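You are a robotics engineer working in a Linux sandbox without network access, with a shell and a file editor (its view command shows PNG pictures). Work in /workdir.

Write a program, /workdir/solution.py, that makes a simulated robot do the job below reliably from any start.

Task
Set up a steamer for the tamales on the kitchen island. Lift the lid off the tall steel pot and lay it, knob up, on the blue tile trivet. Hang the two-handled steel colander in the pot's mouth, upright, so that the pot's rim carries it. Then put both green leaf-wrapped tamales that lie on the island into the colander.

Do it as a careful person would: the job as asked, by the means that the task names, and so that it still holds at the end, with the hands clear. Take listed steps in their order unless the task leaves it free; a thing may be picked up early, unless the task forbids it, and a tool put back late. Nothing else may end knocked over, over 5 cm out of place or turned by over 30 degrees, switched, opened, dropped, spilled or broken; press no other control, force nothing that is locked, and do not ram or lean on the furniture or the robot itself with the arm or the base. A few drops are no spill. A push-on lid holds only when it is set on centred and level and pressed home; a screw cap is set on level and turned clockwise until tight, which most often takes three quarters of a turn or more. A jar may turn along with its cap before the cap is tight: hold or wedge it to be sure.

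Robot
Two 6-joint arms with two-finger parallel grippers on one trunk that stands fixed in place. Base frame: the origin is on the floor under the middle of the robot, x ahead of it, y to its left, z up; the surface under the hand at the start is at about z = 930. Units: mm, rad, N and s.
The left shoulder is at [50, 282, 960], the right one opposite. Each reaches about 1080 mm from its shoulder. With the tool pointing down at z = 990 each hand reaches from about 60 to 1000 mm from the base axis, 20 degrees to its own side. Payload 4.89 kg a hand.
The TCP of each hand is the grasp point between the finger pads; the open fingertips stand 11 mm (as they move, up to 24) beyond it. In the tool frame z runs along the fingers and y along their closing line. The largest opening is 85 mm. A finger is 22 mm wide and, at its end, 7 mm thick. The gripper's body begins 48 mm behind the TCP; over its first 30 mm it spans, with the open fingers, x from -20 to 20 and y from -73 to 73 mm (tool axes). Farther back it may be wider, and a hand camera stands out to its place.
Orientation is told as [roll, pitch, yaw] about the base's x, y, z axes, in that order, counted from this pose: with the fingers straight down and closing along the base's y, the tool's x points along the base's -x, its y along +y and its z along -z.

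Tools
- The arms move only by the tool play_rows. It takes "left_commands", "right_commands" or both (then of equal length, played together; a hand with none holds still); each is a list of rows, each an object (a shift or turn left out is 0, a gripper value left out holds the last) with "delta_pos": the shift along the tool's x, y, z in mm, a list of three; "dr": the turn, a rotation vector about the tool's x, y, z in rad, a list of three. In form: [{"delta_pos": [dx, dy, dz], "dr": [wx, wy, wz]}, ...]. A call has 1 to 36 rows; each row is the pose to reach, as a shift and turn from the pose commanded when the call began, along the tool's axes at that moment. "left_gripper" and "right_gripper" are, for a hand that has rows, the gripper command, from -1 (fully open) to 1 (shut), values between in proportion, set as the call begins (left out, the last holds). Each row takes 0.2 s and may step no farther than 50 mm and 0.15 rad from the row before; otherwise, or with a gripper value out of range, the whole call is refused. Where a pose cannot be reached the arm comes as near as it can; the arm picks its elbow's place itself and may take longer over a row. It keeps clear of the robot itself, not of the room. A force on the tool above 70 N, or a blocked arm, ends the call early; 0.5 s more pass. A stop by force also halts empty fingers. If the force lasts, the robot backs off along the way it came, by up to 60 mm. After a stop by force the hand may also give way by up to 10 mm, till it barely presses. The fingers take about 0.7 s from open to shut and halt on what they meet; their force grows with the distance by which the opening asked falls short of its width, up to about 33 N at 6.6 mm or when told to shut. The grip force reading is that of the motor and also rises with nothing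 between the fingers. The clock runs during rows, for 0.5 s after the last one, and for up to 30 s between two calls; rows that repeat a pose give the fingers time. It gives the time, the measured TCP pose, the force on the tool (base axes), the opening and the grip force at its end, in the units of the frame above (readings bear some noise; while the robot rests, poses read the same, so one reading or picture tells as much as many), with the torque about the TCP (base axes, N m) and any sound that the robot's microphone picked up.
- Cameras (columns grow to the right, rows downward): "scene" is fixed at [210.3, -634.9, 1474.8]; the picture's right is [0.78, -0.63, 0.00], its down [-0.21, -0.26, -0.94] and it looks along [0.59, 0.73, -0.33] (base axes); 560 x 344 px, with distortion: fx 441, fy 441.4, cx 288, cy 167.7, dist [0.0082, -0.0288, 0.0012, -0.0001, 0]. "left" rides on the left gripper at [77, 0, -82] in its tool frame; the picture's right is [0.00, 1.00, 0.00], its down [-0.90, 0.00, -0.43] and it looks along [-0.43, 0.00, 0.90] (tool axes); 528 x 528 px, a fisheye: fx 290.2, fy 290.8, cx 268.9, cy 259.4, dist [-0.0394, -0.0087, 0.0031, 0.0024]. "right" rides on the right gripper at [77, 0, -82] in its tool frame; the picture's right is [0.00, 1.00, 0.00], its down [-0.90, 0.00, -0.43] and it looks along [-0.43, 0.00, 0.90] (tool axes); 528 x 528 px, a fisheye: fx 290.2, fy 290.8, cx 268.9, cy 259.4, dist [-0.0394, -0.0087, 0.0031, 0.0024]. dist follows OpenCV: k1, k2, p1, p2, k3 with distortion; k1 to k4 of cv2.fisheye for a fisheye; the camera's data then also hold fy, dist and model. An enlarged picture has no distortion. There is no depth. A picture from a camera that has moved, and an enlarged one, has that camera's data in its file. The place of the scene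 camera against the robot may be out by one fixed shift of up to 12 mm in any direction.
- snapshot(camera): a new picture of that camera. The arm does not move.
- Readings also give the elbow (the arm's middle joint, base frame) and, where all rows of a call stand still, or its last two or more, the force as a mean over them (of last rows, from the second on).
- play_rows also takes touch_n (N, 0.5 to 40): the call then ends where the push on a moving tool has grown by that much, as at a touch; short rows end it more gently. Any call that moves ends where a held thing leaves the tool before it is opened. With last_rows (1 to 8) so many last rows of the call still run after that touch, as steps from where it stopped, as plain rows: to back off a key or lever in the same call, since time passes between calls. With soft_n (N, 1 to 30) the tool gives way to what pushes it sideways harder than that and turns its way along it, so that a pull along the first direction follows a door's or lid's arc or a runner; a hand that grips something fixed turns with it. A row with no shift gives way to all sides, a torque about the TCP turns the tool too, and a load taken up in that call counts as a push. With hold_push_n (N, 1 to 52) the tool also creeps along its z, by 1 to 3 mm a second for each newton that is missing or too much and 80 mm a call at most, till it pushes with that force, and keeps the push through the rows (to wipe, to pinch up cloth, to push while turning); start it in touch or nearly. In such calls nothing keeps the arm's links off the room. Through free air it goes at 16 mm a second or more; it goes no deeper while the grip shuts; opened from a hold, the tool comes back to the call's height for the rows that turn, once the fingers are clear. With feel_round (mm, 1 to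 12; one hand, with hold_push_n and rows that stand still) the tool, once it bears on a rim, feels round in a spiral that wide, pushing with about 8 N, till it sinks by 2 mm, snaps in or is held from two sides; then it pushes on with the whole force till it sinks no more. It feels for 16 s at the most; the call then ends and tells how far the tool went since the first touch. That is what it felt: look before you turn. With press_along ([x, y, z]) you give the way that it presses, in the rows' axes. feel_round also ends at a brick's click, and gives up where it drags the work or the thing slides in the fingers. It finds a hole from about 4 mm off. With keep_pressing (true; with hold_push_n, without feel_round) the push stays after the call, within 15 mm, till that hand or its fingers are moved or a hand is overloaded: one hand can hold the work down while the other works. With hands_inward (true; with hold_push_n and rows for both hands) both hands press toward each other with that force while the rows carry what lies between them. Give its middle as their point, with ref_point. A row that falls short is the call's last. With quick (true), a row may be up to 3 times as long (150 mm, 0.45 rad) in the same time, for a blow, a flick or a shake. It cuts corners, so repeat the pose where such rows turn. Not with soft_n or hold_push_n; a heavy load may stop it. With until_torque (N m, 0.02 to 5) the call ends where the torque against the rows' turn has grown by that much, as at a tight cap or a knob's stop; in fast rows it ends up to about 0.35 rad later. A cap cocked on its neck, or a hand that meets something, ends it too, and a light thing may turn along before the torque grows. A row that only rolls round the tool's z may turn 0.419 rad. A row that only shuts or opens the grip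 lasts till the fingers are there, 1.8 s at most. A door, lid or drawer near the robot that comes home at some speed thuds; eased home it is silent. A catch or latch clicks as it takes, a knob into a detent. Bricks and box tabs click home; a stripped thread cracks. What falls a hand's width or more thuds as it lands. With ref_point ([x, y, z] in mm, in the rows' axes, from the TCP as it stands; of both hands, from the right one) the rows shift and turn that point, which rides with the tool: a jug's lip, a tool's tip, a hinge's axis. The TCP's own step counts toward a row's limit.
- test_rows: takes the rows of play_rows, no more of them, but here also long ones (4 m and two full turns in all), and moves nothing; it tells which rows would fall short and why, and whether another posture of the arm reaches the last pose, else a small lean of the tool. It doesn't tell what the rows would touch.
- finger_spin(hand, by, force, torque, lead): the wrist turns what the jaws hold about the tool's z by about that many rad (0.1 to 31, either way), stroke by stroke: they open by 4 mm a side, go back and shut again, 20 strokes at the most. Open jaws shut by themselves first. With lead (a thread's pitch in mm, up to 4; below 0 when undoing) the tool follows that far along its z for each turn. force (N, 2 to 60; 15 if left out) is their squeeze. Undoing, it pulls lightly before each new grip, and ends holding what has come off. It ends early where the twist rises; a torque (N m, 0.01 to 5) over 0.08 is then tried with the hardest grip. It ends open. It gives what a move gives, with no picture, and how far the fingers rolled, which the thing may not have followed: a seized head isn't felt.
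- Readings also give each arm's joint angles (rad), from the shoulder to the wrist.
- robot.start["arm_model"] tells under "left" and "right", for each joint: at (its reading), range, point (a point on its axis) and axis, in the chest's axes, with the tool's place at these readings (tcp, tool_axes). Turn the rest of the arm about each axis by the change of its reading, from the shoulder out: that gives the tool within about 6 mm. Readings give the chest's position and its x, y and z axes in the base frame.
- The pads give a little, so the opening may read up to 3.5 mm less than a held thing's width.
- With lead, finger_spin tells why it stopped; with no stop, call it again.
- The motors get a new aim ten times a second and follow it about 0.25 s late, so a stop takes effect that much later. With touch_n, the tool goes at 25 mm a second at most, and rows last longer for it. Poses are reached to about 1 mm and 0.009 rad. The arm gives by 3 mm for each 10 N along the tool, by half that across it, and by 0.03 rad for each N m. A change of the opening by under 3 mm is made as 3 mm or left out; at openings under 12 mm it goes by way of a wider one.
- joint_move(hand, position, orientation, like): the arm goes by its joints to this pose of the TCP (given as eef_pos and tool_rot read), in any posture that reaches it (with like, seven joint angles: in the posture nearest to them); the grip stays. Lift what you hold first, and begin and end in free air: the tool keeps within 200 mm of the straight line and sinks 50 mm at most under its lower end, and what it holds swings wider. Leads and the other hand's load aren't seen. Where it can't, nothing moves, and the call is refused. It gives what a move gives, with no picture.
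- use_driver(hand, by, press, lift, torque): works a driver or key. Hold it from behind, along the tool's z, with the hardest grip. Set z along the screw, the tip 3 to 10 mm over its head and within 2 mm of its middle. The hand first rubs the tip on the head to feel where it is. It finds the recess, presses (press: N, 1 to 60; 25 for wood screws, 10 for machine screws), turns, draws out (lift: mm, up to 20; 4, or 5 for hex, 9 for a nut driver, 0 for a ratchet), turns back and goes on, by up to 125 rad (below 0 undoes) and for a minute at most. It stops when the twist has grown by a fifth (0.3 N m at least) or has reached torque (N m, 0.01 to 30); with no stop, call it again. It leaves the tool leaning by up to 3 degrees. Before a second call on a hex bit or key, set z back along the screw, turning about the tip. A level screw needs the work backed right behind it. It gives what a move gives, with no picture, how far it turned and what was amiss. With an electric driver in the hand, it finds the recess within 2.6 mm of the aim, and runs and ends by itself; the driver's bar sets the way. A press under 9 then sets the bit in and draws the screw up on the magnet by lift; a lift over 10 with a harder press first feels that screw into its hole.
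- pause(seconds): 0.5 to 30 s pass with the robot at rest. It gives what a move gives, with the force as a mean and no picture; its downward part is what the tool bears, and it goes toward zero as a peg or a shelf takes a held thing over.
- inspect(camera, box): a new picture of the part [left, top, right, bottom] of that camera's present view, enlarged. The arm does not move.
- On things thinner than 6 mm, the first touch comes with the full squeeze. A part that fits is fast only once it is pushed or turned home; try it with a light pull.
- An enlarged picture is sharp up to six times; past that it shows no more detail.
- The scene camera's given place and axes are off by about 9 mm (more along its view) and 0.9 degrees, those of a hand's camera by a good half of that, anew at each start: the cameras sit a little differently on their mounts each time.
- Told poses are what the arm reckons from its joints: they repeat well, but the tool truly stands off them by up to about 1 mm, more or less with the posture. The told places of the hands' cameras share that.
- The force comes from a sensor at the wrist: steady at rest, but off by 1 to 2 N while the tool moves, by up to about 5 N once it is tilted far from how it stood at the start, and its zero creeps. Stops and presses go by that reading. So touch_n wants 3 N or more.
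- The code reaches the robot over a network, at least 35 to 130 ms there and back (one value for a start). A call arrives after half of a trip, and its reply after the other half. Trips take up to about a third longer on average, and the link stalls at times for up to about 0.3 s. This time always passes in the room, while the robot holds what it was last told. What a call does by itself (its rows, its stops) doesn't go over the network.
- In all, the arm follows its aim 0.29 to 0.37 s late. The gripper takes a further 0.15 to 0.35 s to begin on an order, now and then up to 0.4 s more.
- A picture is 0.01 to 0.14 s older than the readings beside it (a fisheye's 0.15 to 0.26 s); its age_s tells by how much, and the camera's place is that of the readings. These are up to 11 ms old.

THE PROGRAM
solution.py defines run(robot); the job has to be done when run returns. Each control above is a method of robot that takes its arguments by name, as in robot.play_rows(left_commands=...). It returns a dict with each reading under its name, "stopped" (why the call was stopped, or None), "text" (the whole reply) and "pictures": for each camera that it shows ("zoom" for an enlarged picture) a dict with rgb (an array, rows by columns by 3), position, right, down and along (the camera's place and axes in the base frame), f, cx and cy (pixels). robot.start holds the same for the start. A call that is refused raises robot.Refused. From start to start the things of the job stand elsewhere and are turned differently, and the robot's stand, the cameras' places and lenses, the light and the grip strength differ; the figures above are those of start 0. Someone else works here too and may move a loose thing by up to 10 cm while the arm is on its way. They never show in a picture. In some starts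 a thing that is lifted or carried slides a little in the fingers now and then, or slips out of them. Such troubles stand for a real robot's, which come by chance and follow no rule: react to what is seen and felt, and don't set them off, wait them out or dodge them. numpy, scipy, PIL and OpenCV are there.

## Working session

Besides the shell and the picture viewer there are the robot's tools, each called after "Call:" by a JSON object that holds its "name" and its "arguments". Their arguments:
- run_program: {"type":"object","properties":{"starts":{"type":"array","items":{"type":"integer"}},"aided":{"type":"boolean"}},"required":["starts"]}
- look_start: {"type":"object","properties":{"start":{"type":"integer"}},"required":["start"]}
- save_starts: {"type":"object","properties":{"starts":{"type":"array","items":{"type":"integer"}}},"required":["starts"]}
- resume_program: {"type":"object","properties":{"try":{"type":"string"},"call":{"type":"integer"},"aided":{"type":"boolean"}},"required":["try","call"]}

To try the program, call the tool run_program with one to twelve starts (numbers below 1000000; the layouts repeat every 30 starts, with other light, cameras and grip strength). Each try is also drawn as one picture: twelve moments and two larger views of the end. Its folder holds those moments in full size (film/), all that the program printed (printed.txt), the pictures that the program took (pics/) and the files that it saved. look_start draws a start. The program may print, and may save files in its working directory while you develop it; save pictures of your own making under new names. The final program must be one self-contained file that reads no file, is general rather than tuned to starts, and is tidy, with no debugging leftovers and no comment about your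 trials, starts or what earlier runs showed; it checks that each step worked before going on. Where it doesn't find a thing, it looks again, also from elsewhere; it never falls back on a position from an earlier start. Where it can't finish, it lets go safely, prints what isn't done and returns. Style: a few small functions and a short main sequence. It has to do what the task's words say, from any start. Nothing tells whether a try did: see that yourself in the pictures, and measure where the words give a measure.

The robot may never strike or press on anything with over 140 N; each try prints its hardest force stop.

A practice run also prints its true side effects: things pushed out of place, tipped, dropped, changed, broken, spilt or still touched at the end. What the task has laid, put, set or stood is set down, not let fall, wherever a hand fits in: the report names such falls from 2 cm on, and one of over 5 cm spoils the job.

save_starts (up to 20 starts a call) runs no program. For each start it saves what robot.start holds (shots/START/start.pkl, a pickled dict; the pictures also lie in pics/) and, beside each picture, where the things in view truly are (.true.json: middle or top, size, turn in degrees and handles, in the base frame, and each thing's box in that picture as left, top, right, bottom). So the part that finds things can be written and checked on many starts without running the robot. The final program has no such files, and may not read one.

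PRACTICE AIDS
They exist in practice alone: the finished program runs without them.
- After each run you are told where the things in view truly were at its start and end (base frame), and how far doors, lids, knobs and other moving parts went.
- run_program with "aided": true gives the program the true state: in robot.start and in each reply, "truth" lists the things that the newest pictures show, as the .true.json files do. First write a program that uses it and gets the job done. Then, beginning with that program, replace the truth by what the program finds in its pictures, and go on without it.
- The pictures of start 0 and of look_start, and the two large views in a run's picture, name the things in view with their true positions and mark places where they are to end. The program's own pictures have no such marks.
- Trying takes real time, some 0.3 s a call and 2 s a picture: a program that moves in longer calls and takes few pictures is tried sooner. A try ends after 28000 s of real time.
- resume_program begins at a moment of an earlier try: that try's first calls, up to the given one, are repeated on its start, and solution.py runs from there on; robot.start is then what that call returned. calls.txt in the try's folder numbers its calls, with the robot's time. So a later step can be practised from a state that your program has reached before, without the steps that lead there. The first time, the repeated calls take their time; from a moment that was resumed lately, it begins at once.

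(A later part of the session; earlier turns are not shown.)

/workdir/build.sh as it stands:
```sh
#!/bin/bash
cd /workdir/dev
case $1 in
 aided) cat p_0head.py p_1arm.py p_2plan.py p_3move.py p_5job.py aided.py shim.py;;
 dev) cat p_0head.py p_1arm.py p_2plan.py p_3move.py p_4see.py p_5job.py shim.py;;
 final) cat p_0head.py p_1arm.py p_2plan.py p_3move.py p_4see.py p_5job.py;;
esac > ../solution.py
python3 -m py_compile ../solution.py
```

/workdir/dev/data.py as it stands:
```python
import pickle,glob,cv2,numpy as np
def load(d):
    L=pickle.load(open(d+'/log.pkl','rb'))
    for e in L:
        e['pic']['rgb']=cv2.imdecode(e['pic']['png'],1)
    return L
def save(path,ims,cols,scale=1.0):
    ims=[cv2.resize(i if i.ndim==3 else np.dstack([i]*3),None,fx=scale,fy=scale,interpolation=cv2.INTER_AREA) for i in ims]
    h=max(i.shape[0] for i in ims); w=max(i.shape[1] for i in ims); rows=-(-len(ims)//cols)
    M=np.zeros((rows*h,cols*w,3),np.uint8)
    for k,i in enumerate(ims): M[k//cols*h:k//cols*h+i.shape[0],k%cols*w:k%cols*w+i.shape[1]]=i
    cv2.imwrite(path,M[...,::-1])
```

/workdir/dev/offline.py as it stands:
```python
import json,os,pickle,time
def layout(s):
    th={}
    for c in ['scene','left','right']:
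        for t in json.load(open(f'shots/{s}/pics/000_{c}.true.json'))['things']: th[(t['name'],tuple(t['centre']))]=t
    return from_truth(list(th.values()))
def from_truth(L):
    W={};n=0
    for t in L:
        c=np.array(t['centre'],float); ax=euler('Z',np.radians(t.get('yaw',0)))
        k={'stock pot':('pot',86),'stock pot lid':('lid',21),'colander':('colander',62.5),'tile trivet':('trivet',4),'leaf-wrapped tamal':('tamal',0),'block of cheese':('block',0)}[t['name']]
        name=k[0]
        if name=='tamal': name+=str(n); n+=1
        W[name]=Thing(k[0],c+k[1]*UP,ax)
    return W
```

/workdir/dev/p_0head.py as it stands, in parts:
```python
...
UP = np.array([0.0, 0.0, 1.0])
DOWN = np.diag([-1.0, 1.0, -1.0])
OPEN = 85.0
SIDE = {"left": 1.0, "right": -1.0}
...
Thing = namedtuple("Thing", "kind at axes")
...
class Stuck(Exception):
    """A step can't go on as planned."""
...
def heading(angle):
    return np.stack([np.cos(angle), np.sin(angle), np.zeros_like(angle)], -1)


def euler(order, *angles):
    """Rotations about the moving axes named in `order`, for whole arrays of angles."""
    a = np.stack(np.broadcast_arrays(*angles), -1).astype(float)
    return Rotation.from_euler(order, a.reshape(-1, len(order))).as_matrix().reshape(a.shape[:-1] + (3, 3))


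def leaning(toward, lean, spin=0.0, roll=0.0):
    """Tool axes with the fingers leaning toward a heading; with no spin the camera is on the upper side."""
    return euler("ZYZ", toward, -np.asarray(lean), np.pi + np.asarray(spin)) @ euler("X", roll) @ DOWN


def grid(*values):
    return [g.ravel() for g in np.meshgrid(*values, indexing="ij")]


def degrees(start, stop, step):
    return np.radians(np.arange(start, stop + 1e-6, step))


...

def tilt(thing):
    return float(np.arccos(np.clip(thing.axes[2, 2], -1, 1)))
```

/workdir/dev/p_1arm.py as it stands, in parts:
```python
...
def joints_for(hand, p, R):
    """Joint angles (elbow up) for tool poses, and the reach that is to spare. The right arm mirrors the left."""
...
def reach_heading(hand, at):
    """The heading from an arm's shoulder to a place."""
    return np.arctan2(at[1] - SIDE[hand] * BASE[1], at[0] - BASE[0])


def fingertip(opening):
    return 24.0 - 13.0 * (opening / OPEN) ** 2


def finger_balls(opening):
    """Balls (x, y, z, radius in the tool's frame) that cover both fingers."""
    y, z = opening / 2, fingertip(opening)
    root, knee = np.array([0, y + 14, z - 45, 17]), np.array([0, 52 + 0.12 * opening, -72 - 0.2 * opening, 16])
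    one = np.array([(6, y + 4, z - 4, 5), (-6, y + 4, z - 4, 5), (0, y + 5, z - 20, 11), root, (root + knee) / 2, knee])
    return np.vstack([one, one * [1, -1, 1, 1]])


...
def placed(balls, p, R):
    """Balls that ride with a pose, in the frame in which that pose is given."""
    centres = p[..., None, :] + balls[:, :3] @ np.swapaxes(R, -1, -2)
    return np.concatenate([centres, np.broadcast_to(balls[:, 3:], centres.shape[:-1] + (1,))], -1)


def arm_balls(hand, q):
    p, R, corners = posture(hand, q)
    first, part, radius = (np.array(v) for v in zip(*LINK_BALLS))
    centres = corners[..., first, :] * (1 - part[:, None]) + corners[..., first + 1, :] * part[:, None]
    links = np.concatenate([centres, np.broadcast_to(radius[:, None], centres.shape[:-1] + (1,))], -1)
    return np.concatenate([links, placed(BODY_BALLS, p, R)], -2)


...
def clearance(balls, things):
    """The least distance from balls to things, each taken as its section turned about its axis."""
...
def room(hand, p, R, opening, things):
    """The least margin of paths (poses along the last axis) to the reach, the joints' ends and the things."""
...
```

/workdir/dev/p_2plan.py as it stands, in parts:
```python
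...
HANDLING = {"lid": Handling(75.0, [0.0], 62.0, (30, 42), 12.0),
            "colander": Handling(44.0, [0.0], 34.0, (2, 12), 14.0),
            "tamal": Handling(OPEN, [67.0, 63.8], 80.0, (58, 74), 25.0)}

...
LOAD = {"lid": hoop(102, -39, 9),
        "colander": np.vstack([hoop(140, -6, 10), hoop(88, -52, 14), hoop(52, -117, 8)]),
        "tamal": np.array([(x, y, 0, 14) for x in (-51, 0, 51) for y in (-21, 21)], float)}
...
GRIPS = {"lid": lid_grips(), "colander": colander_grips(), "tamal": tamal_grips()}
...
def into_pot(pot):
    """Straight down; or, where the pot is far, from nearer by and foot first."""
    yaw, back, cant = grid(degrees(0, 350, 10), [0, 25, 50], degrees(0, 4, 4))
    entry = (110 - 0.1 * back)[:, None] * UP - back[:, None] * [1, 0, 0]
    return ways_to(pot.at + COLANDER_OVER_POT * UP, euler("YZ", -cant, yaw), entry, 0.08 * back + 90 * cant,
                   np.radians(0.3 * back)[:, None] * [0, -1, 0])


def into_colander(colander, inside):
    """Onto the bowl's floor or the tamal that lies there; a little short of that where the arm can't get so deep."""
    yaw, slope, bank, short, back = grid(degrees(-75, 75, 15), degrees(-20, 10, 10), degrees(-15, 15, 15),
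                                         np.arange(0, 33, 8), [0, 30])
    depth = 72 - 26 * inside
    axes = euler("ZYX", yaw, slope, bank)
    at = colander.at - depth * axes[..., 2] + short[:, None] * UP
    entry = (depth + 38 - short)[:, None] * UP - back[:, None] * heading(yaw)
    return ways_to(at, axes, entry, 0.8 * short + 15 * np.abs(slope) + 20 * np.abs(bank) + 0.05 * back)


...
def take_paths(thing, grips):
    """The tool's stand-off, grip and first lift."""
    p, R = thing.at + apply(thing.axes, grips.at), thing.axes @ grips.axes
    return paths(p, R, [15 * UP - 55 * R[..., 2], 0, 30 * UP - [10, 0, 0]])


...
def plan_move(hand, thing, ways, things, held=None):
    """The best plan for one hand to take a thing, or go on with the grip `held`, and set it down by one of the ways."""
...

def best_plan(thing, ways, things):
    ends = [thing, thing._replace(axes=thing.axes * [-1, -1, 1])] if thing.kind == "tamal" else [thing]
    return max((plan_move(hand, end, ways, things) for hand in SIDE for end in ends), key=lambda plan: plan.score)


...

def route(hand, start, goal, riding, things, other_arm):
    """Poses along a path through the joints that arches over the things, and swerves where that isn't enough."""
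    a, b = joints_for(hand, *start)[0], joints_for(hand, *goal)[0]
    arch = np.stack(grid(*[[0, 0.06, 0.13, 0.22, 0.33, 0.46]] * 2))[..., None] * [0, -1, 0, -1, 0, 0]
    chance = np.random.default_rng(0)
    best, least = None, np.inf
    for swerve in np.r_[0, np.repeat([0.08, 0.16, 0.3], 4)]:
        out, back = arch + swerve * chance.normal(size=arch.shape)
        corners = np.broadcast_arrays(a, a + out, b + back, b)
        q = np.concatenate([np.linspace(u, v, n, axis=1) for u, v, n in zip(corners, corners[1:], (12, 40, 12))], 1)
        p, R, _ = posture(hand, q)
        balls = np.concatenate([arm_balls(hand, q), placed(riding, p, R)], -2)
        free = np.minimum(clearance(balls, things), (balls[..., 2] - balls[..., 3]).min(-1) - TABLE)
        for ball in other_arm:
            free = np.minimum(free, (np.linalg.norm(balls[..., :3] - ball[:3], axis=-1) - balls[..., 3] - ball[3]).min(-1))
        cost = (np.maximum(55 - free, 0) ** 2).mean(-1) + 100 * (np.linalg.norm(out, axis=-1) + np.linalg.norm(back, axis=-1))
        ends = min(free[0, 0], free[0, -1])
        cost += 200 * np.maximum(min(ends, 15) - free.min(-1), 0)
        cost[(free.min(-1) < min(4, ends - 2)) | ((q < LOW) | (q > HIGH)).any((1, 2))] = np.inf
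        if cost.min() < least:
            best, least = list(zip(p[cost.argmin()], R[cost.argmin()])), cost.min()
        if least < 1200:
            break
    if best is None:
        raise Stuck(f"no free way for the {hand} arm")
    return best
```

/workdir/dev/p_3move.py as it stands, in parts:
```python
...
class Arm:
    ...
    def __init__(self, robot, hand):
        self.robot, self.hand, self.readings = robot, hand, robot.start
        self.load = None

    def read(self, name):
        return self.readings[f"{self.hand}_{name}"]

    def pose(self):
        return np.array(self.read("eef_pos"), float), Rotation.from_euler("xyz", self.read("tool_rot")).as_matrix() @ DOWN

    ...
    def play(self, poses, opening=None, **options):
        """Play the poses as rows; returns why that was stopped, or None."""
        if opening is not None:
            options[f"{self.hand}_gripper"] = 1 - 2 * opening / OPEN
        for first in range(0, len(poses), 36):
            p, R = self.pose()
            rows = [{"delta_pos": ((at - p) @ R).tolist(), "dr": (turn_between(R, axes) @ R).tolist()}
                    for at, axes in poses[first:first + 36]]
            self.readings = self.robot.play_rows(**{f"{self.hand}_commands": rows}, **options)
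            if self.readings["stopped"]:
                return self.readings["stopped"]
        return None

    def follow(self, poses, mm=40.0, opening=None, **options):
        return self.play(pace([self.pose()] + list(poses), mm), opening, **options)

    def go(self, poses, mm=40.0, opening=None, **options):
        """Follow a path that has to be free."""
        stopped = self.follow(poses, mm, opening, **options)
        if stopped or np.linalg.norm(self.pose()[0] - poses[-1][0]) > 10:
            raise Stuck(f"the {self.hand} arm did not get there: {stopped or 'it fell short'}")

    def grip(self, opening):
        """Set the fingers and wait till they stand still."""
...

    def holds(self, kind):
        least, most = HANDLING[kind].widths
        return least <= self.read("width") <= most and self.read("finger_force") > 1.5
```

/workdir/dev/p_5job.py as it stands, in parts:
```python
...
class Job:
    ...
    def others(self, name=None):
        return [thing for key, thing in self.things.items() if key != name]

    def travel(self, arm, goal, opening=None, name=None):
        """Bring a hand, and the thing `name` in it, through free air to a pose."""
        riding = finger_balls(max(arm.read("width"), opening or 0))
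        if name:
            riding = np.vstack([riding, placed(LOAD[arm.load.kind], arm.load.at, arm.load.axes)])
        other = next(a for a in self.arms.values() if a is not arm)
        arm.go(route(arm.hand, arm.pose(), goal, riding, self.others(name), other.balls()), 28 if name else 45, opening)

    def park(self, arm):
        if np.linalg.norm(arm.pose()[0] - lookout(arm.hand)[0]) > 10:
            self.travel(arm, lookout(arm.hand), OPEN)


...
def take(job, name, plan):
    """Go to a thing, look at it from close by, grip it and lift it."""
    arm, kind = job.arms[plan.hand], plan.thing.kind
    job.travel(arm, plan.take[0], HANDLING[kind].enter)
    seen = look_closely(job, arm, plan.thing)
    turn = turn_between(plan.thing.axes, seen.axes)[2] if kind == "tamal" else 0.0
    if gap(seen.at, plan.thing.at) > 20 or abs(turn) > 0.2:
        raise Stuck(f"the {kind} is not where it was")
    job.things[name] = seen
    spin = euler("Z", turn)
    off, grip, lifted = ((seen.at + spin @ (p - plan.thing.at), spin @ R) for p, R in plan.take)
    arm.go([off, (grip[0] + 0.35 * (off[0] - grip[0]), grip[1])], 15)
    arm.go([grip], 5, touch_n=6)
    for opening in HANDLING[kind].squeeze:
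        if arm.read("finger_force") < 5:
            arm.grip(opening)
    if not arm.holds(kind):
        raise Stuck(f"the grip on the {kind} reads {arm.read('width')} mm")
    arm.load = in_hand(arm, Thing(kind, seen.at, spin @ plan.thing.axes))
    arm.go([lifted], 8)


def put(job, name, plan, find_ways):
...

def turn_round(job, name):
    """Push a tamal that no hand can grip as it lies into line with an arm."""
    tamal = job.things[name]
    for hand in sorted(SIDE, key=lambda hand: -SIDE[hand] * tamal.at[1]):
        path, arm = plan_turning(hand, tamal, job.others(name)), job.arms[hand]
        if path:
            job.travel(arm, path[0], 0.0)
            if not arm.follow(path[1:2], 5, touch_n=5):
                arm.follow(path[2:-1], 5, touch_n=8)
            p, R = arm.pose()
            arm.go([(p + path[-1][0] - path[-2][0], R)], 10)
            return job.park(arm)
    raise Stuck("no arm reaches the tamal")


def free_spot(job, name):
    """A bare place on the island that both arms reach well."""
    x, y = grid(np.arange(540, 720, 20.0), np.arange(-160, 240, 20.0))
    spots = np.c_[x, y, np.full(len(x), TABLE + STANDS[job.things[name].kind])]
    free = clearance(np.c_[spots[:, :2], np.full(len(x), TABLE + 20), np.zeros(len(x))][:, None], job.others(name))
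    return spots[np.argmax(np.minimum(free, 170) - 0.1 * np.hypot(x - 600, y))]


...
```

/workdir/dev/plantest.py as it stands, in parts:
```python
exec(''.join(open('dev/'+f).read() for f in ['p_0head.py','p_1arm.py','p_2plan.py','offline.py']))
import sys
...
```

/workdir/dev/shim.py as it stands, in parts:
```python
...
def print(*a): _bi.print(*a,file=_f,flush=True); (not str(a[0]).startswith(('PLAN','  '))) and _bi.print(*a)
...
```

Call:
{"name": "run_program", "arguments": {"starts": [13,17,10,18], "aided": true}}

```text
start 13: the program ran to its end; ended at 18 s after 11 calls; force stops 0; side effects: none; picture: runs/010_start13/film.png
truly, at the start (base frame, mm): stock pot lid middle [850.0, 158.0, 1123.0], turned 178.0 degrees; tile trivet middle [837.0, 445.0, 934.0], turned 133.0 degrees; colander middle [513.0, 209.0, 992.0], turned 90.0 degrees; stock pot middle [850.0, 158.0, 1016.0], turned 178.0 degrees; leaf-wrapped tamal middle [552.0, -155.0, 944.0], turned 2.0 degrees; leaf-wrapped tamal middle [740.0, -188.0, 944.0], turned 12.0 degrees
truly, at the end (base frame, mm): stock pot lid middle [850.0, 158.0, 1123.0], turned 178.0 degrees; tile trivet middle [837.0, 445.0, 934.0], turned 133.0 degrees; colander middle [513.0, 209.0, 992.0], turned 90.0 degrees; stock pot middle [850.0, 158.0, 1016.0], turned 178.0 degrees; leaf-wrapped tamal middle [552.0, -155.0, 944.0], turned 2.0 degrees; leaf-wrapped tamal middle [729.0, -188.0, 944.0], turned 13.0 degrees
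61.5 65.1 11.0

start 17: the program ran to its end; ended at 19 s after 11 calls; force stops 0; side effects: none; picture: runs/010_start17/film.png
truly, at the start (base frame, mm): stock pot lid middle [957.0, 163.0, 1123.0], turned -166.0 degrees; tile trivet middle [845.0, 418.0, 934.0], turned 100.0 degrees; colander middle [501.0, 172.0, 992.0], turned 117.0 degrees; stock pot middle [957.0, 163.0, 1016.0], turned -166.0 degrees; leaf-wrapped tamal middle [553.0, -169.0, 944.0], turned -8.0 degrees; leaf-wrapped tamal middle [682.0, -273.0, 944.0], turned -81.0 degrees
truly, at the end (base frame, mm): stock pot lid middle [957.0, 163.0, 1123.0], turned -166.0 degrees; tile trivet middle [845.0, 418.0, 934.0], turned 100.0 degrees; colander middle [501.0, 172.0, 992.0], turned 117.0 degrees; stock pot middle [957.0, 163.0, 1016.0], turned -166.0 degrees; leaf-wrapped tamal middle [553.0, -169.0, 944.0], turned -8.0 degrees; leaf-wrapped tamal middle [673.0, -275.0, 944.0], turned -81.0 degrees
60.5 63.6 14.6

start 10: the program ran to its end; ended at 19 s after 11 calls; force stops 0; side effects: none; picture: runs/010_start10/film.png
truly, at the start (base frame, mm): stock pot lid middle [921.0, 72.0, 1123.0], turned -94.0 degrees; tile trivet middle [810.0, 383.0, 934.0], turned -78.0 degrees; colander middle [518.0, -39.0, 992.0], turned 86.0 degrees; stock pot middle [921.0, 72.0, 1016.0], turned -94.0 degrees; leaf-wrapped tamal middle [525.0, -313.0, 944.0], turned 161.0 degrees; leaf-wrapped tamal middle [1022.0, -283.0, 944.0], turned 0.0 degrees; block of cheese middle [530.0, 243.0, 950.0]
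truly, at the end (base frame, mm): stock pot lid middle [921.0, 72.0, 1123.0], turned -94.0 degrees; tile trivet middle [810.0, 383.0, 934.0], turned -78.0 degrees; colander middle [518.0, -39.0, 992.0], turned 86.0 degrees; stock pot middle [921.0, 72.0, 1016.0], turned -94.0 degrees; leaf-wrapped tamal middle [514.0, -313.0, 944.0], turned 161.0 degrees; leaf-wrapped tamal middle [1022.0, -283.0, 944.0], turned 0.0 degrees; block of cheese middle [530.0, 243.0, 950.0]
59.5 63.7 10.6

start 18: the program ran to its end; ended at 21 s after 11 calls; force stops 0; side effects: none; picture: runs/010_start18/film.png
truly, at the start (base frame, mm): stock pot lid middle [934.0, 32.0, 1123.0], turned -91.0 degrees; tile trivet middle [953.0, 369.0, 934.0], turned -116.0 degrees; colander middle [586.0, 48.0, 992.0], turned 145.0 degrees; stock pot middle [934.0, 32.0, 1016.0], turned -91.0 degrees; leaf-wrapped tamal middle [706.0, -235.0, 944.0], turned 173.0 degrees; leaf-wrapped tamal middle [913.0, -312.0, 944.0], turned 95.0 degrees
truly, at the end (base frame, mm): stock pot lid middle [934.0, 32.0, 1123.0], turned -91.0 degrees; tile trivet middle [953.0, 369.0, 934.0], turned -116.0 degrees; colander middle [586.0, 48.0, 992.0], turned 145.0 degrees; stock pot middle [934.0, 32.0, 1016.0], turned -91.0 degrees; leaf-wrapped tamal middle [698.0, -235.0, 944.0], turned 173.0 degrees; leaf-wrapped tamal middle [913.0, -312.0, 944.0], turned 95.0 degrees
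58.5 62.4 17.9
```

```bash
cd /workdir && python3 - <<'E'
p=open('dev/p_2plan.py').read()
old=p[p.index('def best_plan('):p.index('def route(')]
new='''def either_way(thing):
    return [thing, thing._replace(axes=thing.axes * [-1, -1, 1])] if thing.kind == "tamal" else [thing]


def best_plan(thing, ways, things):
    plans = (plan_move(hand, end, ways, things) for hand in SIDE for end in either_way(thing))
    return max(plans, key=lambda plan: plan.score)


def plan_turning(tamal, things):
    """A hand and a path for its shut fingers that push a tamal round by one end, to where it is easier to grip."""
    options = []
    for start, side, turn in zip(*grid(yaw(tamal) + np.array([0, np.pi]), [-1, 1], degrees(20, 80, 15))):
        pivot, sweep = tamal.at - 80 * heading(start), start + side * np.linspace(0.22, -turn, 8)
        after = Thing("tamal", pivot + 80 * heading(sweep[-1]), euler("Z", sweep[-1]))
        if after.at[1] < min(tamal.at[1], -350) or clearance(placed(LOAD["tamal"], after.at, after.axes), things) < 15:
            continue
        tips = pivot + 130 * heading(sweep) + 46 * side * heading(sweep + np.pi / 2)
        tips = np.vstack([tips[0] + 45 * UP, tips, tips[-2] + 45 * UP])
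        for hand in SIDE:
            toward, lean = grid(reach_heading(hand, tamal.at) + degrees(-40, 40, 10), degrees(18, 60, 6))
            R = np.repeat(leaning(toward, lean)[:, None], len(tips), 1)
            p = tips - fingertip(0) * R[..., 2] + (11 * np.sin(lean) - 10)[:, None, None] * UP
            margin = np.minimum(room(hand, p, R, 0.0, things), 12)
            k = np.argmax(margin - lean)
            if margin[k] > 0:
                ease = max(room(hand, *take_paths(end, GRIPS["tamal"]), OPEN, things).max() for end in either_way(after))
                options.append((min(ease, 30) + 0.3 * margin[k] - 5 * turn, hand, list(zip(p[k], R[k]))))
    if not options:
        raise Stuck("no arm reaches the tamal")
    return max(options, key=lambda option: option[0])[1:]


'''
p=p.replace(old,new).replace('[67.0, 63.8]','[66.6, 63.5]')
p=p.replace("yaw, back, cant = grid(","spin, back, cant = grid(").replace('euler("YZ", -cant, yaw)','euler("YZ", -cant, spin)')
p=p.replace("yaw, slope, bank, short, back = grid(degrees(-75, 75, 15), degrees(-20, 10, 10), degrees(-15, 15, 15),\n                                         np","spin, slope, bank, short, back = grid(degrees(-75, 75, 15), degrees(-20, 10, 10), degrees(-15, 15, 15),\n                                          np").replace('euler("ZYX", yaw, slope','euler("ZYX", spin, slope').replace('back[:, None] * heading(yaw)','back[:, None] * heading(spin)')
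open('dev/p_2plan.py','w').write(p)
p=open('dev/p_0head.py').read()
p=p.replace('''def tilt(thing):''','''def yaw(thing):
    return float(np.arctan2(thing.axes[1, 0], thing.axes[0, 0]))


def tilt(thing):''')
open('dev/p_0head.py','w').write(p)
p=open('dev/p_5job.py').read()
old=p[p.index('def turn_round('):p.index('def free_spot(')]
new='''def turn_round(job, name):
    """Push a tamal round that no hand can grip as it lies."""
    hand, (above, start, *sweep, away) = plan_turning(job.things[name], job.others(name))
    arm = job.arms[hand]
    job.travel(arm, above, 0.0)
    stopped = arm.follow([start], 5, touch_n=5) or arm.follow(sweep, 5, touch_n=8)
    p, R = arm.pose()
    arm.go([(p + 45 * UP, R) if stopped else away], 10)
    job.park(arm)


'''
p=p.replace(old,new)
p=p.replace('''    for opening in HANDLING[kind].squeeze:
        if arm.read("finger_force") < 5:
            arm.grip(opening)
    if not''','''    arm.squeeze(kind)
    if not''').replace('''    arm.go([lifted], 8)
''','''    arm.go([lifted], 8)
    arm.squeeze(kind)
''')
open('dev/p_5job.py','w').write(p)
p=open('dev/p_3move.py').read()
p=p.replace('''        self.load = None

''','''        self.load, self.asked = None, OPEN

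''',1).replace('''            options[f"{self.hand}_gripper"] = 1 - 2 * opening / OPEN
''','''            self.asked = opening
            options[f"{self.hand}_gripper"] = 1 - 2 * opening / OPEN
''').replace('''    def holds(''','''    def squeeze(self, kind):
        """Shut the fingers step by step, no harder than the thing needs."""
        for opening in HANDLING[kind].squeeze:
            if opening < self.asked and self.read("finger_force") < 10:
                self.grip(opening)

    def holds(''')
open('dev/p_3move.py','w').write(p)
E
cat > dev/t14.py <<'E'
exec(''.join(open('dev/'+f).read() for f in ['p_0head.py','p_1arm.py','p_2plan.py','offline.py']).replace("    if not options:","    for o in sorted(options,key=lambda o:-o[0])[:5]: print(o[0].round(1),o[1],o[2][1][0].round(),o[2][-2][0].round(),np.degrees(np.arccos(-o[2][0][1][2,2])).round())\n    if not options:"))
W=layout(14); W['lid']=Thing('lid',W['trivet'].at+48*UP,np.eye(3)); W['colander']=Thing('colander',W['pot'].at+48*UP,np.eye(3))
n=max(['tamal0','tamal1'],key=lambda n:W[n].at[0]); t0=time.time()
plan_turning(W[n],[t for k,t in W.items() if 'tamal' not in k]); print(time.time()-t0)
E
python3 dev/t14.py; python3 dev/plantest.py 0 1 2 3 4 5 6 7 8 9 10 11 12 13 14 15 16 17 18 19 | sed 's/ ln[ 0-9]*\/[ 0-9]*z/ z/g; s/\[[^]]*\] | <[^>]*>//g' | cut -c1-120
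```

```text
30.5 right [1082. -166.  957.] [ 998. -240.  957.] 54.0
29.8 right [1043. -107.  957.] [ 942. -154.  957.] 54.0
29.2 right [1082. -166.  957.] [ 963. -246.  957.] 54.0
29.2 right [1043. -107.  957.] [ 922. -184.  957.] 54.0
27.9 right [1082. -166.  957.] [ 927. -243.  957.] 54.0
0.1507127285003662
0 l   9.0 z986 | l   6.3 z1150 | l   6.5 z1079 |  | r -21.8 z1121 |  4.8s
1 l   8.5 z986 | l   6.3 z1150 | r  -6.3 z1082 |  | r  -7.0 z1105 |  7.5s
2 l   8.5 z986 | r   6.7 z1150 | l   7.0 z1079 |  | r   1.9 z1104 |  10.3s
3 l   8.9 z986 | l   6.6 z1150 | l   8.4 z1078 |  | r   4.7 z1105 |  9.1s
4 l   8.9 z986 | l   6.6 z1150 | l   6.7 z1079 |  | r -14.1 z1104 |  6.5s
5 l   9.0 z986 | r   7.0 z1150 | l  11.3 z1078 |  | r  10.7 z1104 |  21.5s
6 l   6.8 z986 | r   5.1 z1150 | r  -5.4 z1082 |  | r  -1.6 z1105 |  4.4s
7 l   9.0 z986 | l   6.9 z1150 | l  11.1 z1078 |  | r -13.5 z1105 |  18.3s
8 r   2.9 z986 | r   6.5 z1150 | r   6.3 z1079 |  | r -11.8 z1104 |  7.4s
9 l   7.8 z986 | l   4.6 z1150 | l  -0.3 z1082 |  | l -10.4 z1105 |  6.7s
10 l   8.4 z986 | l   5.0 z1150 | l   4.7 z1079 |  | r  -9.8 z1104 |  7.4s
11 r   9.0 z986 | r   6.8 z1150 | r  10.0 z1078 |  | r  11.1 z1104 |  18.2s
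12 l   6.9 z986 | l  -5.3 z1150 | l -31.5 z1109 |  | l -11.4 z1106 |  3.0s
13 l   9.0 z986 | l   6.7 z1150 | l  11.1 z1078 |  | l  11.4 z1104 |  17.1s
14 l   8.6 z986 | l   5.2 z1150 | l  -0.1 z1079 |  | NONE |  7.5s
15 r  -3.9 z986 | l  -2.2 z1150 | l -16.9 z1085 |  | r  -7.7 z1113 |  4.3s
16 l   8.7 z986 | l   6.6 z1150 | l   9.3 z1078 |  | r   7.1 z1104 |  10.5s
17 l   8.5 z986 | l   4.7 z1150 | l   1.2 z1078 |  | l   7.2 z1104 |  6.5s
18 l   8.3 z986 | l   4.8 z1150 | l  -4.4 z1082 |  | r  -2.3 z1107 |  5.4s
19 l   8.2 z986 | l   4.8 z1150 | l  -4.4 z1082 |  | r -18.8 z1121 |  3.9s
```

```bash
cd /workdir && sed -i 's/0.3 \* margin\[k\] - 5 \* turn, hand/0.3 * margin[k] - 5 * turn - 15 * lean[k], hand/' dev/p_2plan.py && python3 dev/t14.py && ./build.sh aided
```

```text
16.4 right [1082. -166.  957.] [ 998. -240.  957.] 54.0
15.7 right [1043. -107.  957.] [ 942. -154.  957.] 54.0
15.1 right [1082. -166.  957.] [ 963. -246.  957.] 54.0
15.1 right [1043. -107.  957.] [ 922. -184.  957.] 54.0
13.8 right [1082. -166.  957.] [ 927. -243.  957.] 54.0
0.16313481330871582
```

Call:
{"name": "run_program", "arguments": {"starts": [14,7,42,45], "aided": true}}

```text
start 14: the program ran to its end; ended at 251 s after 116 calls; force stops 0; side effects: none; picture: runs/011_start14/film.png
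truly, at the start (base frame, mm): stock pot lid middle [906.0, 41.0, 1123.0], turned 175.0 degrees; tile trivet middle [827.0, 385.0, 934.0], turned 51.0 degrees; colander middle [511.0, 20.0, 992.0], turned 90.0 degrees; stock pot middle [906.0, 41.0, 1016.0], turned 175.0 degrees; leaf-wrapped tamal middle [646.0, -232.0, 944.0], turned 139.0 degrees; leaf-wrapped tamal middle [1018.0, -167.0, 944.0], turned -57.0 degrees; block of cheese middle [481.0, 320.0, 950.0]
truly, at the end (base frame, mm): stock pot lid middle [827.0, 384.0, 965.0], turned -119.0 degrees; tile trivet middle [827.0, 385.0, 934.0], turned 51.0 degrees; colander middle [906.0, 40.0, 1087.0], turned 110.0 degrees; stock pot middle [906.0, 41.0, 1016.0], turned 175.0 degrees; leaf-wrapped tamal middle [917.0, 34.0, 1077.0], turned 145.0 degrees; leaf-wrapped tamal middle [898.0, 47.0, 1100.0], turned -30.0 degrees; block of cheese middle [481.0, 320.0, 950.0]
done

start 7: the program ran to its end; ended at 249 s after 108 calls; force stops 0; side effects: none; picture: runs/011_start7/film.png
truly, at the start (base frame, mm): stock pot lid middle [799.0, 100.0, 1123.0], turned 90.0 degrees; tile trivet middle [918.0, 402.0, 934.0], turned -162.0 degrees; colander middle [501.0, 153.0, 992.0], turned 95.0 degrees; stock pot middle [799.0, 100.0, 1016.0], turned 90.0 degrees; leaf-wrapped tamal middle [437.0, -180.0, 944.0], turned 68.0 degrees; leaf-wrapped tamal middle [995.0, 18.0, 944.0], turned 45.0 degrees
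truly, at the end (base frame, mm): stock pot lid middle [919.0, 401.0, 965.0], turned 130.0 degrees; tile trivet middle [918.0, 402.0, 934.0], turned -162.0 degrees; colander middle [799.0, 100.0, 1087.0], turned 61.0 degrees; stock pot middle [799.0, 100.0, 1016.0], turned 90.0 degrees; leaf-wrapped tamal middle [799.0, 99.0, 1079.0], turned 134.0 degrees; leaf-wrapped tamal middle [799.0, 98.0, 1107.0], turned 44.0 degrees; block of cheese middle [499.0, 420.0, 950.0]
done

start 42: the program ran to its end; ended at 185 s after 87 calls; force stops 0; side effects: none; picture: runs/011_start42/film.png
truly, at the start (base frame, mm): stock pot lid middle [1005.0, 82.0, 1123.0], turned -178.0 degrees; tile trivet middle [850.0, 365.0, 934.0], turned 90.0 degrees; colander middle [552.0, 83.0, 992.0], turned 110.0 degrees; stock pot middle [1005.0, 82.0, 1016.0], turned -178.0 degrees; leaf-wrapped tamal middle [619.0, -166.0, 944.0], turned 168.0 degrees; leaf-wrapped tamal middle [856.0, -204.0, 944.0], turned 145.0 degrees
truly, at the end (base frame, mm): stock pot lid middle [851.0, 365.0, 965.0], turned 160.0 degrees; tile trivet middle [850.0, 365.0, 934.0], turned 90.0 degrees; colander middle [1006.0, 80.0, 1087.0], turned 70.0 degrees; stock pot middle [1005.0, 82.0, 1016.0], turned -178.0 degrees; leaf-wrapped tamal middle [1018.0, 80.0, 1076.0], turned -178.0 degrees; leaf-wrapped tamal middle [997.0, 80.0, 1100.0], turned 162.0 degrees; block of cheese middle [580.0, 405.0, 950.0]
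done

start 45: the program ran to its end; ended at 485 s after 168 calls; force stops 0; side effects: none; picture: runs/011_start45/film.png
truly, at the start (base frame, mm): stock pot lid middle [965.0, 15.0, 1123.0], turned -8.0 degrees; tile trivet middle [677.0, 239.0, 934.0], turned 83.0 degrees; colander middle [490.0, -27.0, 992.0], turned -92.0 degrees; stock pot middle [965.0, 15.0, 1016.0], turned -8.0 degrees; leaf-wrapped tamal middle [430.0, -347.0, 944.0], turned 3.0 degrees; leaf-wrapped tamal middle [992.0, -348.0, 944.0], turned -125.0 degrees; block of cheese middle [530.0, 237.0, 950.0]
truly, at the end (base frame, mm): stock pot lid middle [677.0, 239.0, 965.0], turned 39.0 degrees; tile trivet middle [677.0, 239.0, 934.0], turned 83.0 degrees; colander middle [967.0, 14.0, 1088.0], turned -120.0 degrees; stock pot middle [965.0, 15.0, 1016.0], turned -8.0 degrees; leaf-wrapped tamal middle [430.0, -347.0, 944.0], turned 3.0 degrees; leaf-wrapped tamal middle [992.0, -348.0, 944.0], turned -125.0 degrees
the left arm did not get there: it fell short
the left arm did not get there: it fell short
the left arm did not get there: it fell short
the left arm did not get there: it fell short
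the left arm did not get there: it fell short
the left arm did not get there: it fell short
the left arm did not get there: it fell short
the left arm did not get there: it fell short
the left arm did not get there: it fell short
the left arm did not get there: it fell short
the left arm did not get there: it fell short
the left arm did not get there: it fell short
the left arm did not get there: it fell short
the left arm did not get there: it fell short
```

```bash
cd /workdir && python3 dev/events.py runs/011_start{14,45} | cut -c1-150 | head -20; python3 - <<'E'
import pickle,numpy as np
C=pickle.load(open('/workdir/runs/011_start45/calls.pkl','rb'))
for c in C[46:62]:
    n=c['now']
    if c['hand']: print(c['n'],c['hand'],n['clock'],n['left_eef_pos'],np.round(n['left_tool_rot'],2),n['left_joint angles'],'R',n['right_eef_pos'])
E
grep PLAN runs/011_start45/trace.txt | head -5; sed -n 48,52p runs/011_start45/calls.txt | cut -c1-300
```

```text
== runs/011_start14
  72 170.2 in hand ed tamal [ 12. -20.  17.] tilt 0->1 z 943.0
  86 201.6 in hand ed tamal [-8. -0.  7.] tilt 0->0 z 982.0
  101 226.3 stopped in row 4 (left hand): the held thing left the tool; the comman {}
  106 237.1 in hand ed tamal [-2.  1.  5.] tilt 0->1 z 1182.0
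  110 242.1 stopped in row 17 (left hand): the held thing left the tool; the comma {}
  111 244.3 MOVED ed tamal [ 904   43 1102]->[ 898   47 1100] tilt 15 near 19 washeld True
== runs/011_start45
  39 86.4 MOVED colander [ 968   15 1094]->[ 967   14 1088] tilt 3 near 116 washeld True
46 left 110.3 [356.0, -268.2, 1195.0] [ 0.    0.67 -3.09] [1.175, 0.52, 0.0, 0.974, 1.752, 2.194, -1.997] R [499.2, -399.4, 1380.6]
47 left 111.9 [355.9, -268.0, 1195.2] [ 0.    0.67 -3.09] [1.175, 0.518, 0.0, 0.974, 1.754, 2.194, -1.998] R [499.2, -399.3, 1380.7]
48 left 112.8 [355.9, -268.0, 1195.1] [ 0.    0.67 -3.09] [1.175, 0.518, 0.0, 0.974, 1.754, 2.194, -1.998] R [499.2, -399.2, 1380.7]
49 left 113.7 [355.3, -268.4, 1195.7] [ 0.    0.67 -3.09] [1.175, 0.52, 0.0, 0.972, 1.751, 2.194, -1.997] R [499.2, -399.2, 1380.6]
50 left 121.9 [517.6, 279.2, 1343.5] [-0.44  0.1   0.97] [-0.183, -0.209, 0.0, 1.36, 1.412, 1.201, 0.859] R [499.2, -399.2, 1380.7]
51 left 125.0 [500.0, 399.9, 1380.1] [0.01 0.78 2.55] [-0.696, -0.405, 0.0, 1.51, 1.361, 0.827, 1.95] R [499.1, -399.2, 1380.7]
54 left 134.7 [445.3, -58.5, 1296.1] [ 0.37  0.24 -1.95] [0.813, 0.199, 0.0, 1.079, 1.529, 1.932, -1.232] R [499.1, -399.3, 1380.6]
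55 left 137.8 [355.7, -268.7, 1193.9] [ 0.    0.66 -3.09] [1.173, 0.52, 0.0, 0.97, 1.751, 2.185, -1.998] R [499.3, -399.4, 1380.6]
56 left 139.4 [355.7, -268.4, 1194.2] [ 0.    0.66 -3.09] [1.173, 0.52, 0.0, 0.972, 1.752, 2.185, -2.0] R [499.2, -399.3, 1380.7]
57 left 140.3 [355.7, -268.4, 1194.2] [ 0.    0.66 -3.09] [1.173, 0.52, 0.0, 0.972, 1.752, 2.185, -2.0] R [499.2, -399.3, 1380.7]
58 left 141.3 [355.7, -268.4, 1194.2] [ 0.    0.66 -3.09] [1.173, 0.52, 0.0, 0.972, 1.752, 2.185, -2.0] R [499.2, -399.3, 1380.7]
59 left 149.4 [517.2, 278.4, 1343.1] [-0.44  0.1   0.97] [-0.185, -0.211, 0.0, 1.365, 1.412, 1.194, 0.859] R [499.1, -399.1, 1380.7]
60 left 152.6 [500.2, 400.4, 1380.6] [-0.    0.78  2.54] [-0.696, -0.407, 0.0, 1.511, 1.368, 0.829, 1.95] R [499.2, -399.1, 1380.7]
PLAN lid right -3.8553223627582267 [677. 239. 986.]
PLAN colander left -2.2038941342378844 [ 965.   15. 1150.]
PLAN tamal0 left -31.134153013000574 [ 967.           -4.63497125 1112.95334051]
PLAN tamal0 left -31.134153013000574 [ 967.           -4.63497125 1112.95334051]
PLAN tamal0 left -31.134153013000574 [ 967.           -4.63497125 1112.95334051]
48 112.8 s play_rows
49 113.7 s play_rows
50 121.9 s play_rows
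51 125.0 s play_rows
52 125.0 s snapshot
```

```bash
cd /workdir && cat > dev/t45.py <<'E'
exec(''.join(open('dev/'+f).read() for f in ['p_0head.py','p_1arm.py','p_2plan.py','offline.py']))
import glob
def balls(n,h):
    p=np.array(n[h+'_eef_pos']); R=Rotation.from_euler('xyz',n[h+'_tool_rot']).as_matrix()@DOWN
    return np.vstack([arm_balls(h,joints_for(h,p,R)[0]),placed(finger_balls(85),p,R)])
def dist(n):
    A,B=balls(n,'left'),balls(n,'right'); D=np.linalg.norm(A[:,None,:3]-B[:,:3],axis=-1)-A[:,None,3]-B[:,3]
    i,j=np.unravel_index(D.argmin(),D.shape); return D.min().round(),i,j,A[i].round(),B[j].round()
C=pickle.load(open('runs/011_start45/calls.pkl','rb'))
print(dist(C[46]['now'])); print(balls(C[46]['now'],'left')[:20].round().tolist())
for d in sorted(glob.glob('runs/0[01][189]_start*')):
    try: C=pickle.load(open(d+'/calls.pkl','rb'))
    except: continue
    print(d[5:],min((dist(c['now']) for c in C),key=lambda x:x[0])[:3],end='; ')
E
python3 dev/t45.py; grep -n "short\|clear" runs/011_start45/printed.txt | head -3
```

```text
(np.float64(33.0), np.int64(17), np.int64(4), array([ 161., -169., 1354.,   50.]), array([  19., -205., 1350.,   64.]))
[[-31.0, 279.0, 1126.0, 60.0], [-18.0, 250.0, 1181.0, 60.0], [-6.0, 221.0, 1237.0, 60.0], [6.0, 192.0, 1292.0, 60.0], [14.0, 172.0, 1329.0, 64.0], [78.0, 199.0, 1329.0, 64.0], [141.0, 226.0, 1329.0, 64.0], [163.0, 175.0, 1333.0, 58.0], [184.0, 125.0, 1337.0, 58.0], [205.0, 74.0, 1342.0, 58.0], [226.0, 24.0, 1346.0, 58.0], [247.0, -27.0, 1350.0, 58.0], [268.0, -77.0, 1354.0, 58.0], [290.0, -128.0, 1359.0, 58.0], [306.0, -129.0, 1359.0, 50.0], [238.0, -158.0, 1359.0, 50.0], [169.0, -187.0, 1359.0, 50.0], [161.0, -169.0, 1354.0, 50.0], [184.0, -222.0, 1369.0, 50.0], [206.0, -276.0, 1385.0, 50.0]]
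008_start0 (np.float64(206.0), np.int64(49), np.int64(43)); 008_start1 (np.float64(150.0), np.int64(47), np.int64(43)); 008_start2 (np.float64(130.0), np.int64(31), np.int64(44)); 008_start3 (np.float64(103.0), np.int64(48), np.int64(43)); 008_start4 (np.float64(136.0), np.int64(31), np.int64(44)); 008_start5 (np.float64(124.0), np.int64(31), np.int64(45)); 008_start6 (np.float64(164.0), np.int64(48), np.int64(43)); 008_start7 (np.float64(122.0), np.int64(49), np.int64(42)); 008_start8 (np.float64(163.0), np.int64(49), np.int64(43)); 008_start9 (np.float64(103.0), np.int64(48), np.int64(43)); 009_start10 (np.float64(96.0), np.int64(31), np.int64(45)); 009_start11 (np.float64(111.0), np.int64(38), np.int64(31)); 009_start12 (np.float64(144.0), np.int64(49), np.int64(42)); 009_start13 (np.float64(142.0), np.int64(49), np.int64(43)); 009_start14 (np.float64(95.0), np.int64(49), np.int64(43)); 009_start15 (np.float64(77.0), np.int64(31), np.int64(45)); 009_start16 (np.float64(144.0), np.int64(48), np.int64(43)); 009_start17 (np.float64(103.0), np.int64(49), np.int64(42)); 009_start18 (np.float64(94.0), np.int64(49), np.int64(43)); 009_start7 (np.float64(122.0), np.int64(49), np.int64(42)); 011_start14 (np.float64(95.0), np.int64(49), np.int64(43)); 011_start42 (np.float64(110.0), np.int64(48), np.int64(43)); 011_start45 (np.float64(32.0), np.int64(17), np.int64(4)); 011_start7 (np.float64(122.0), np.int64(49), np.int64(42)); 1:the left arm did not get there: it fell short
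2:the left arm did not get there: it fell short
3:the left arm did not get there: it fell short
```

```bash
cd /workdir
python3 - <<'E'
import sys; sys.path.insert(0,'dev')
from data import *
ims=[]
for d,k in (('runs/009_start7',0),('runs/008_start9',3)):
    L=[e for e in load(d) if e['tag']=='survey']
    ims+=[e['pic']['rgb'] for e in L[2*k:2*k+2]]
save('pics/a.png',ims,2)
E
```

```text
(no output)
```

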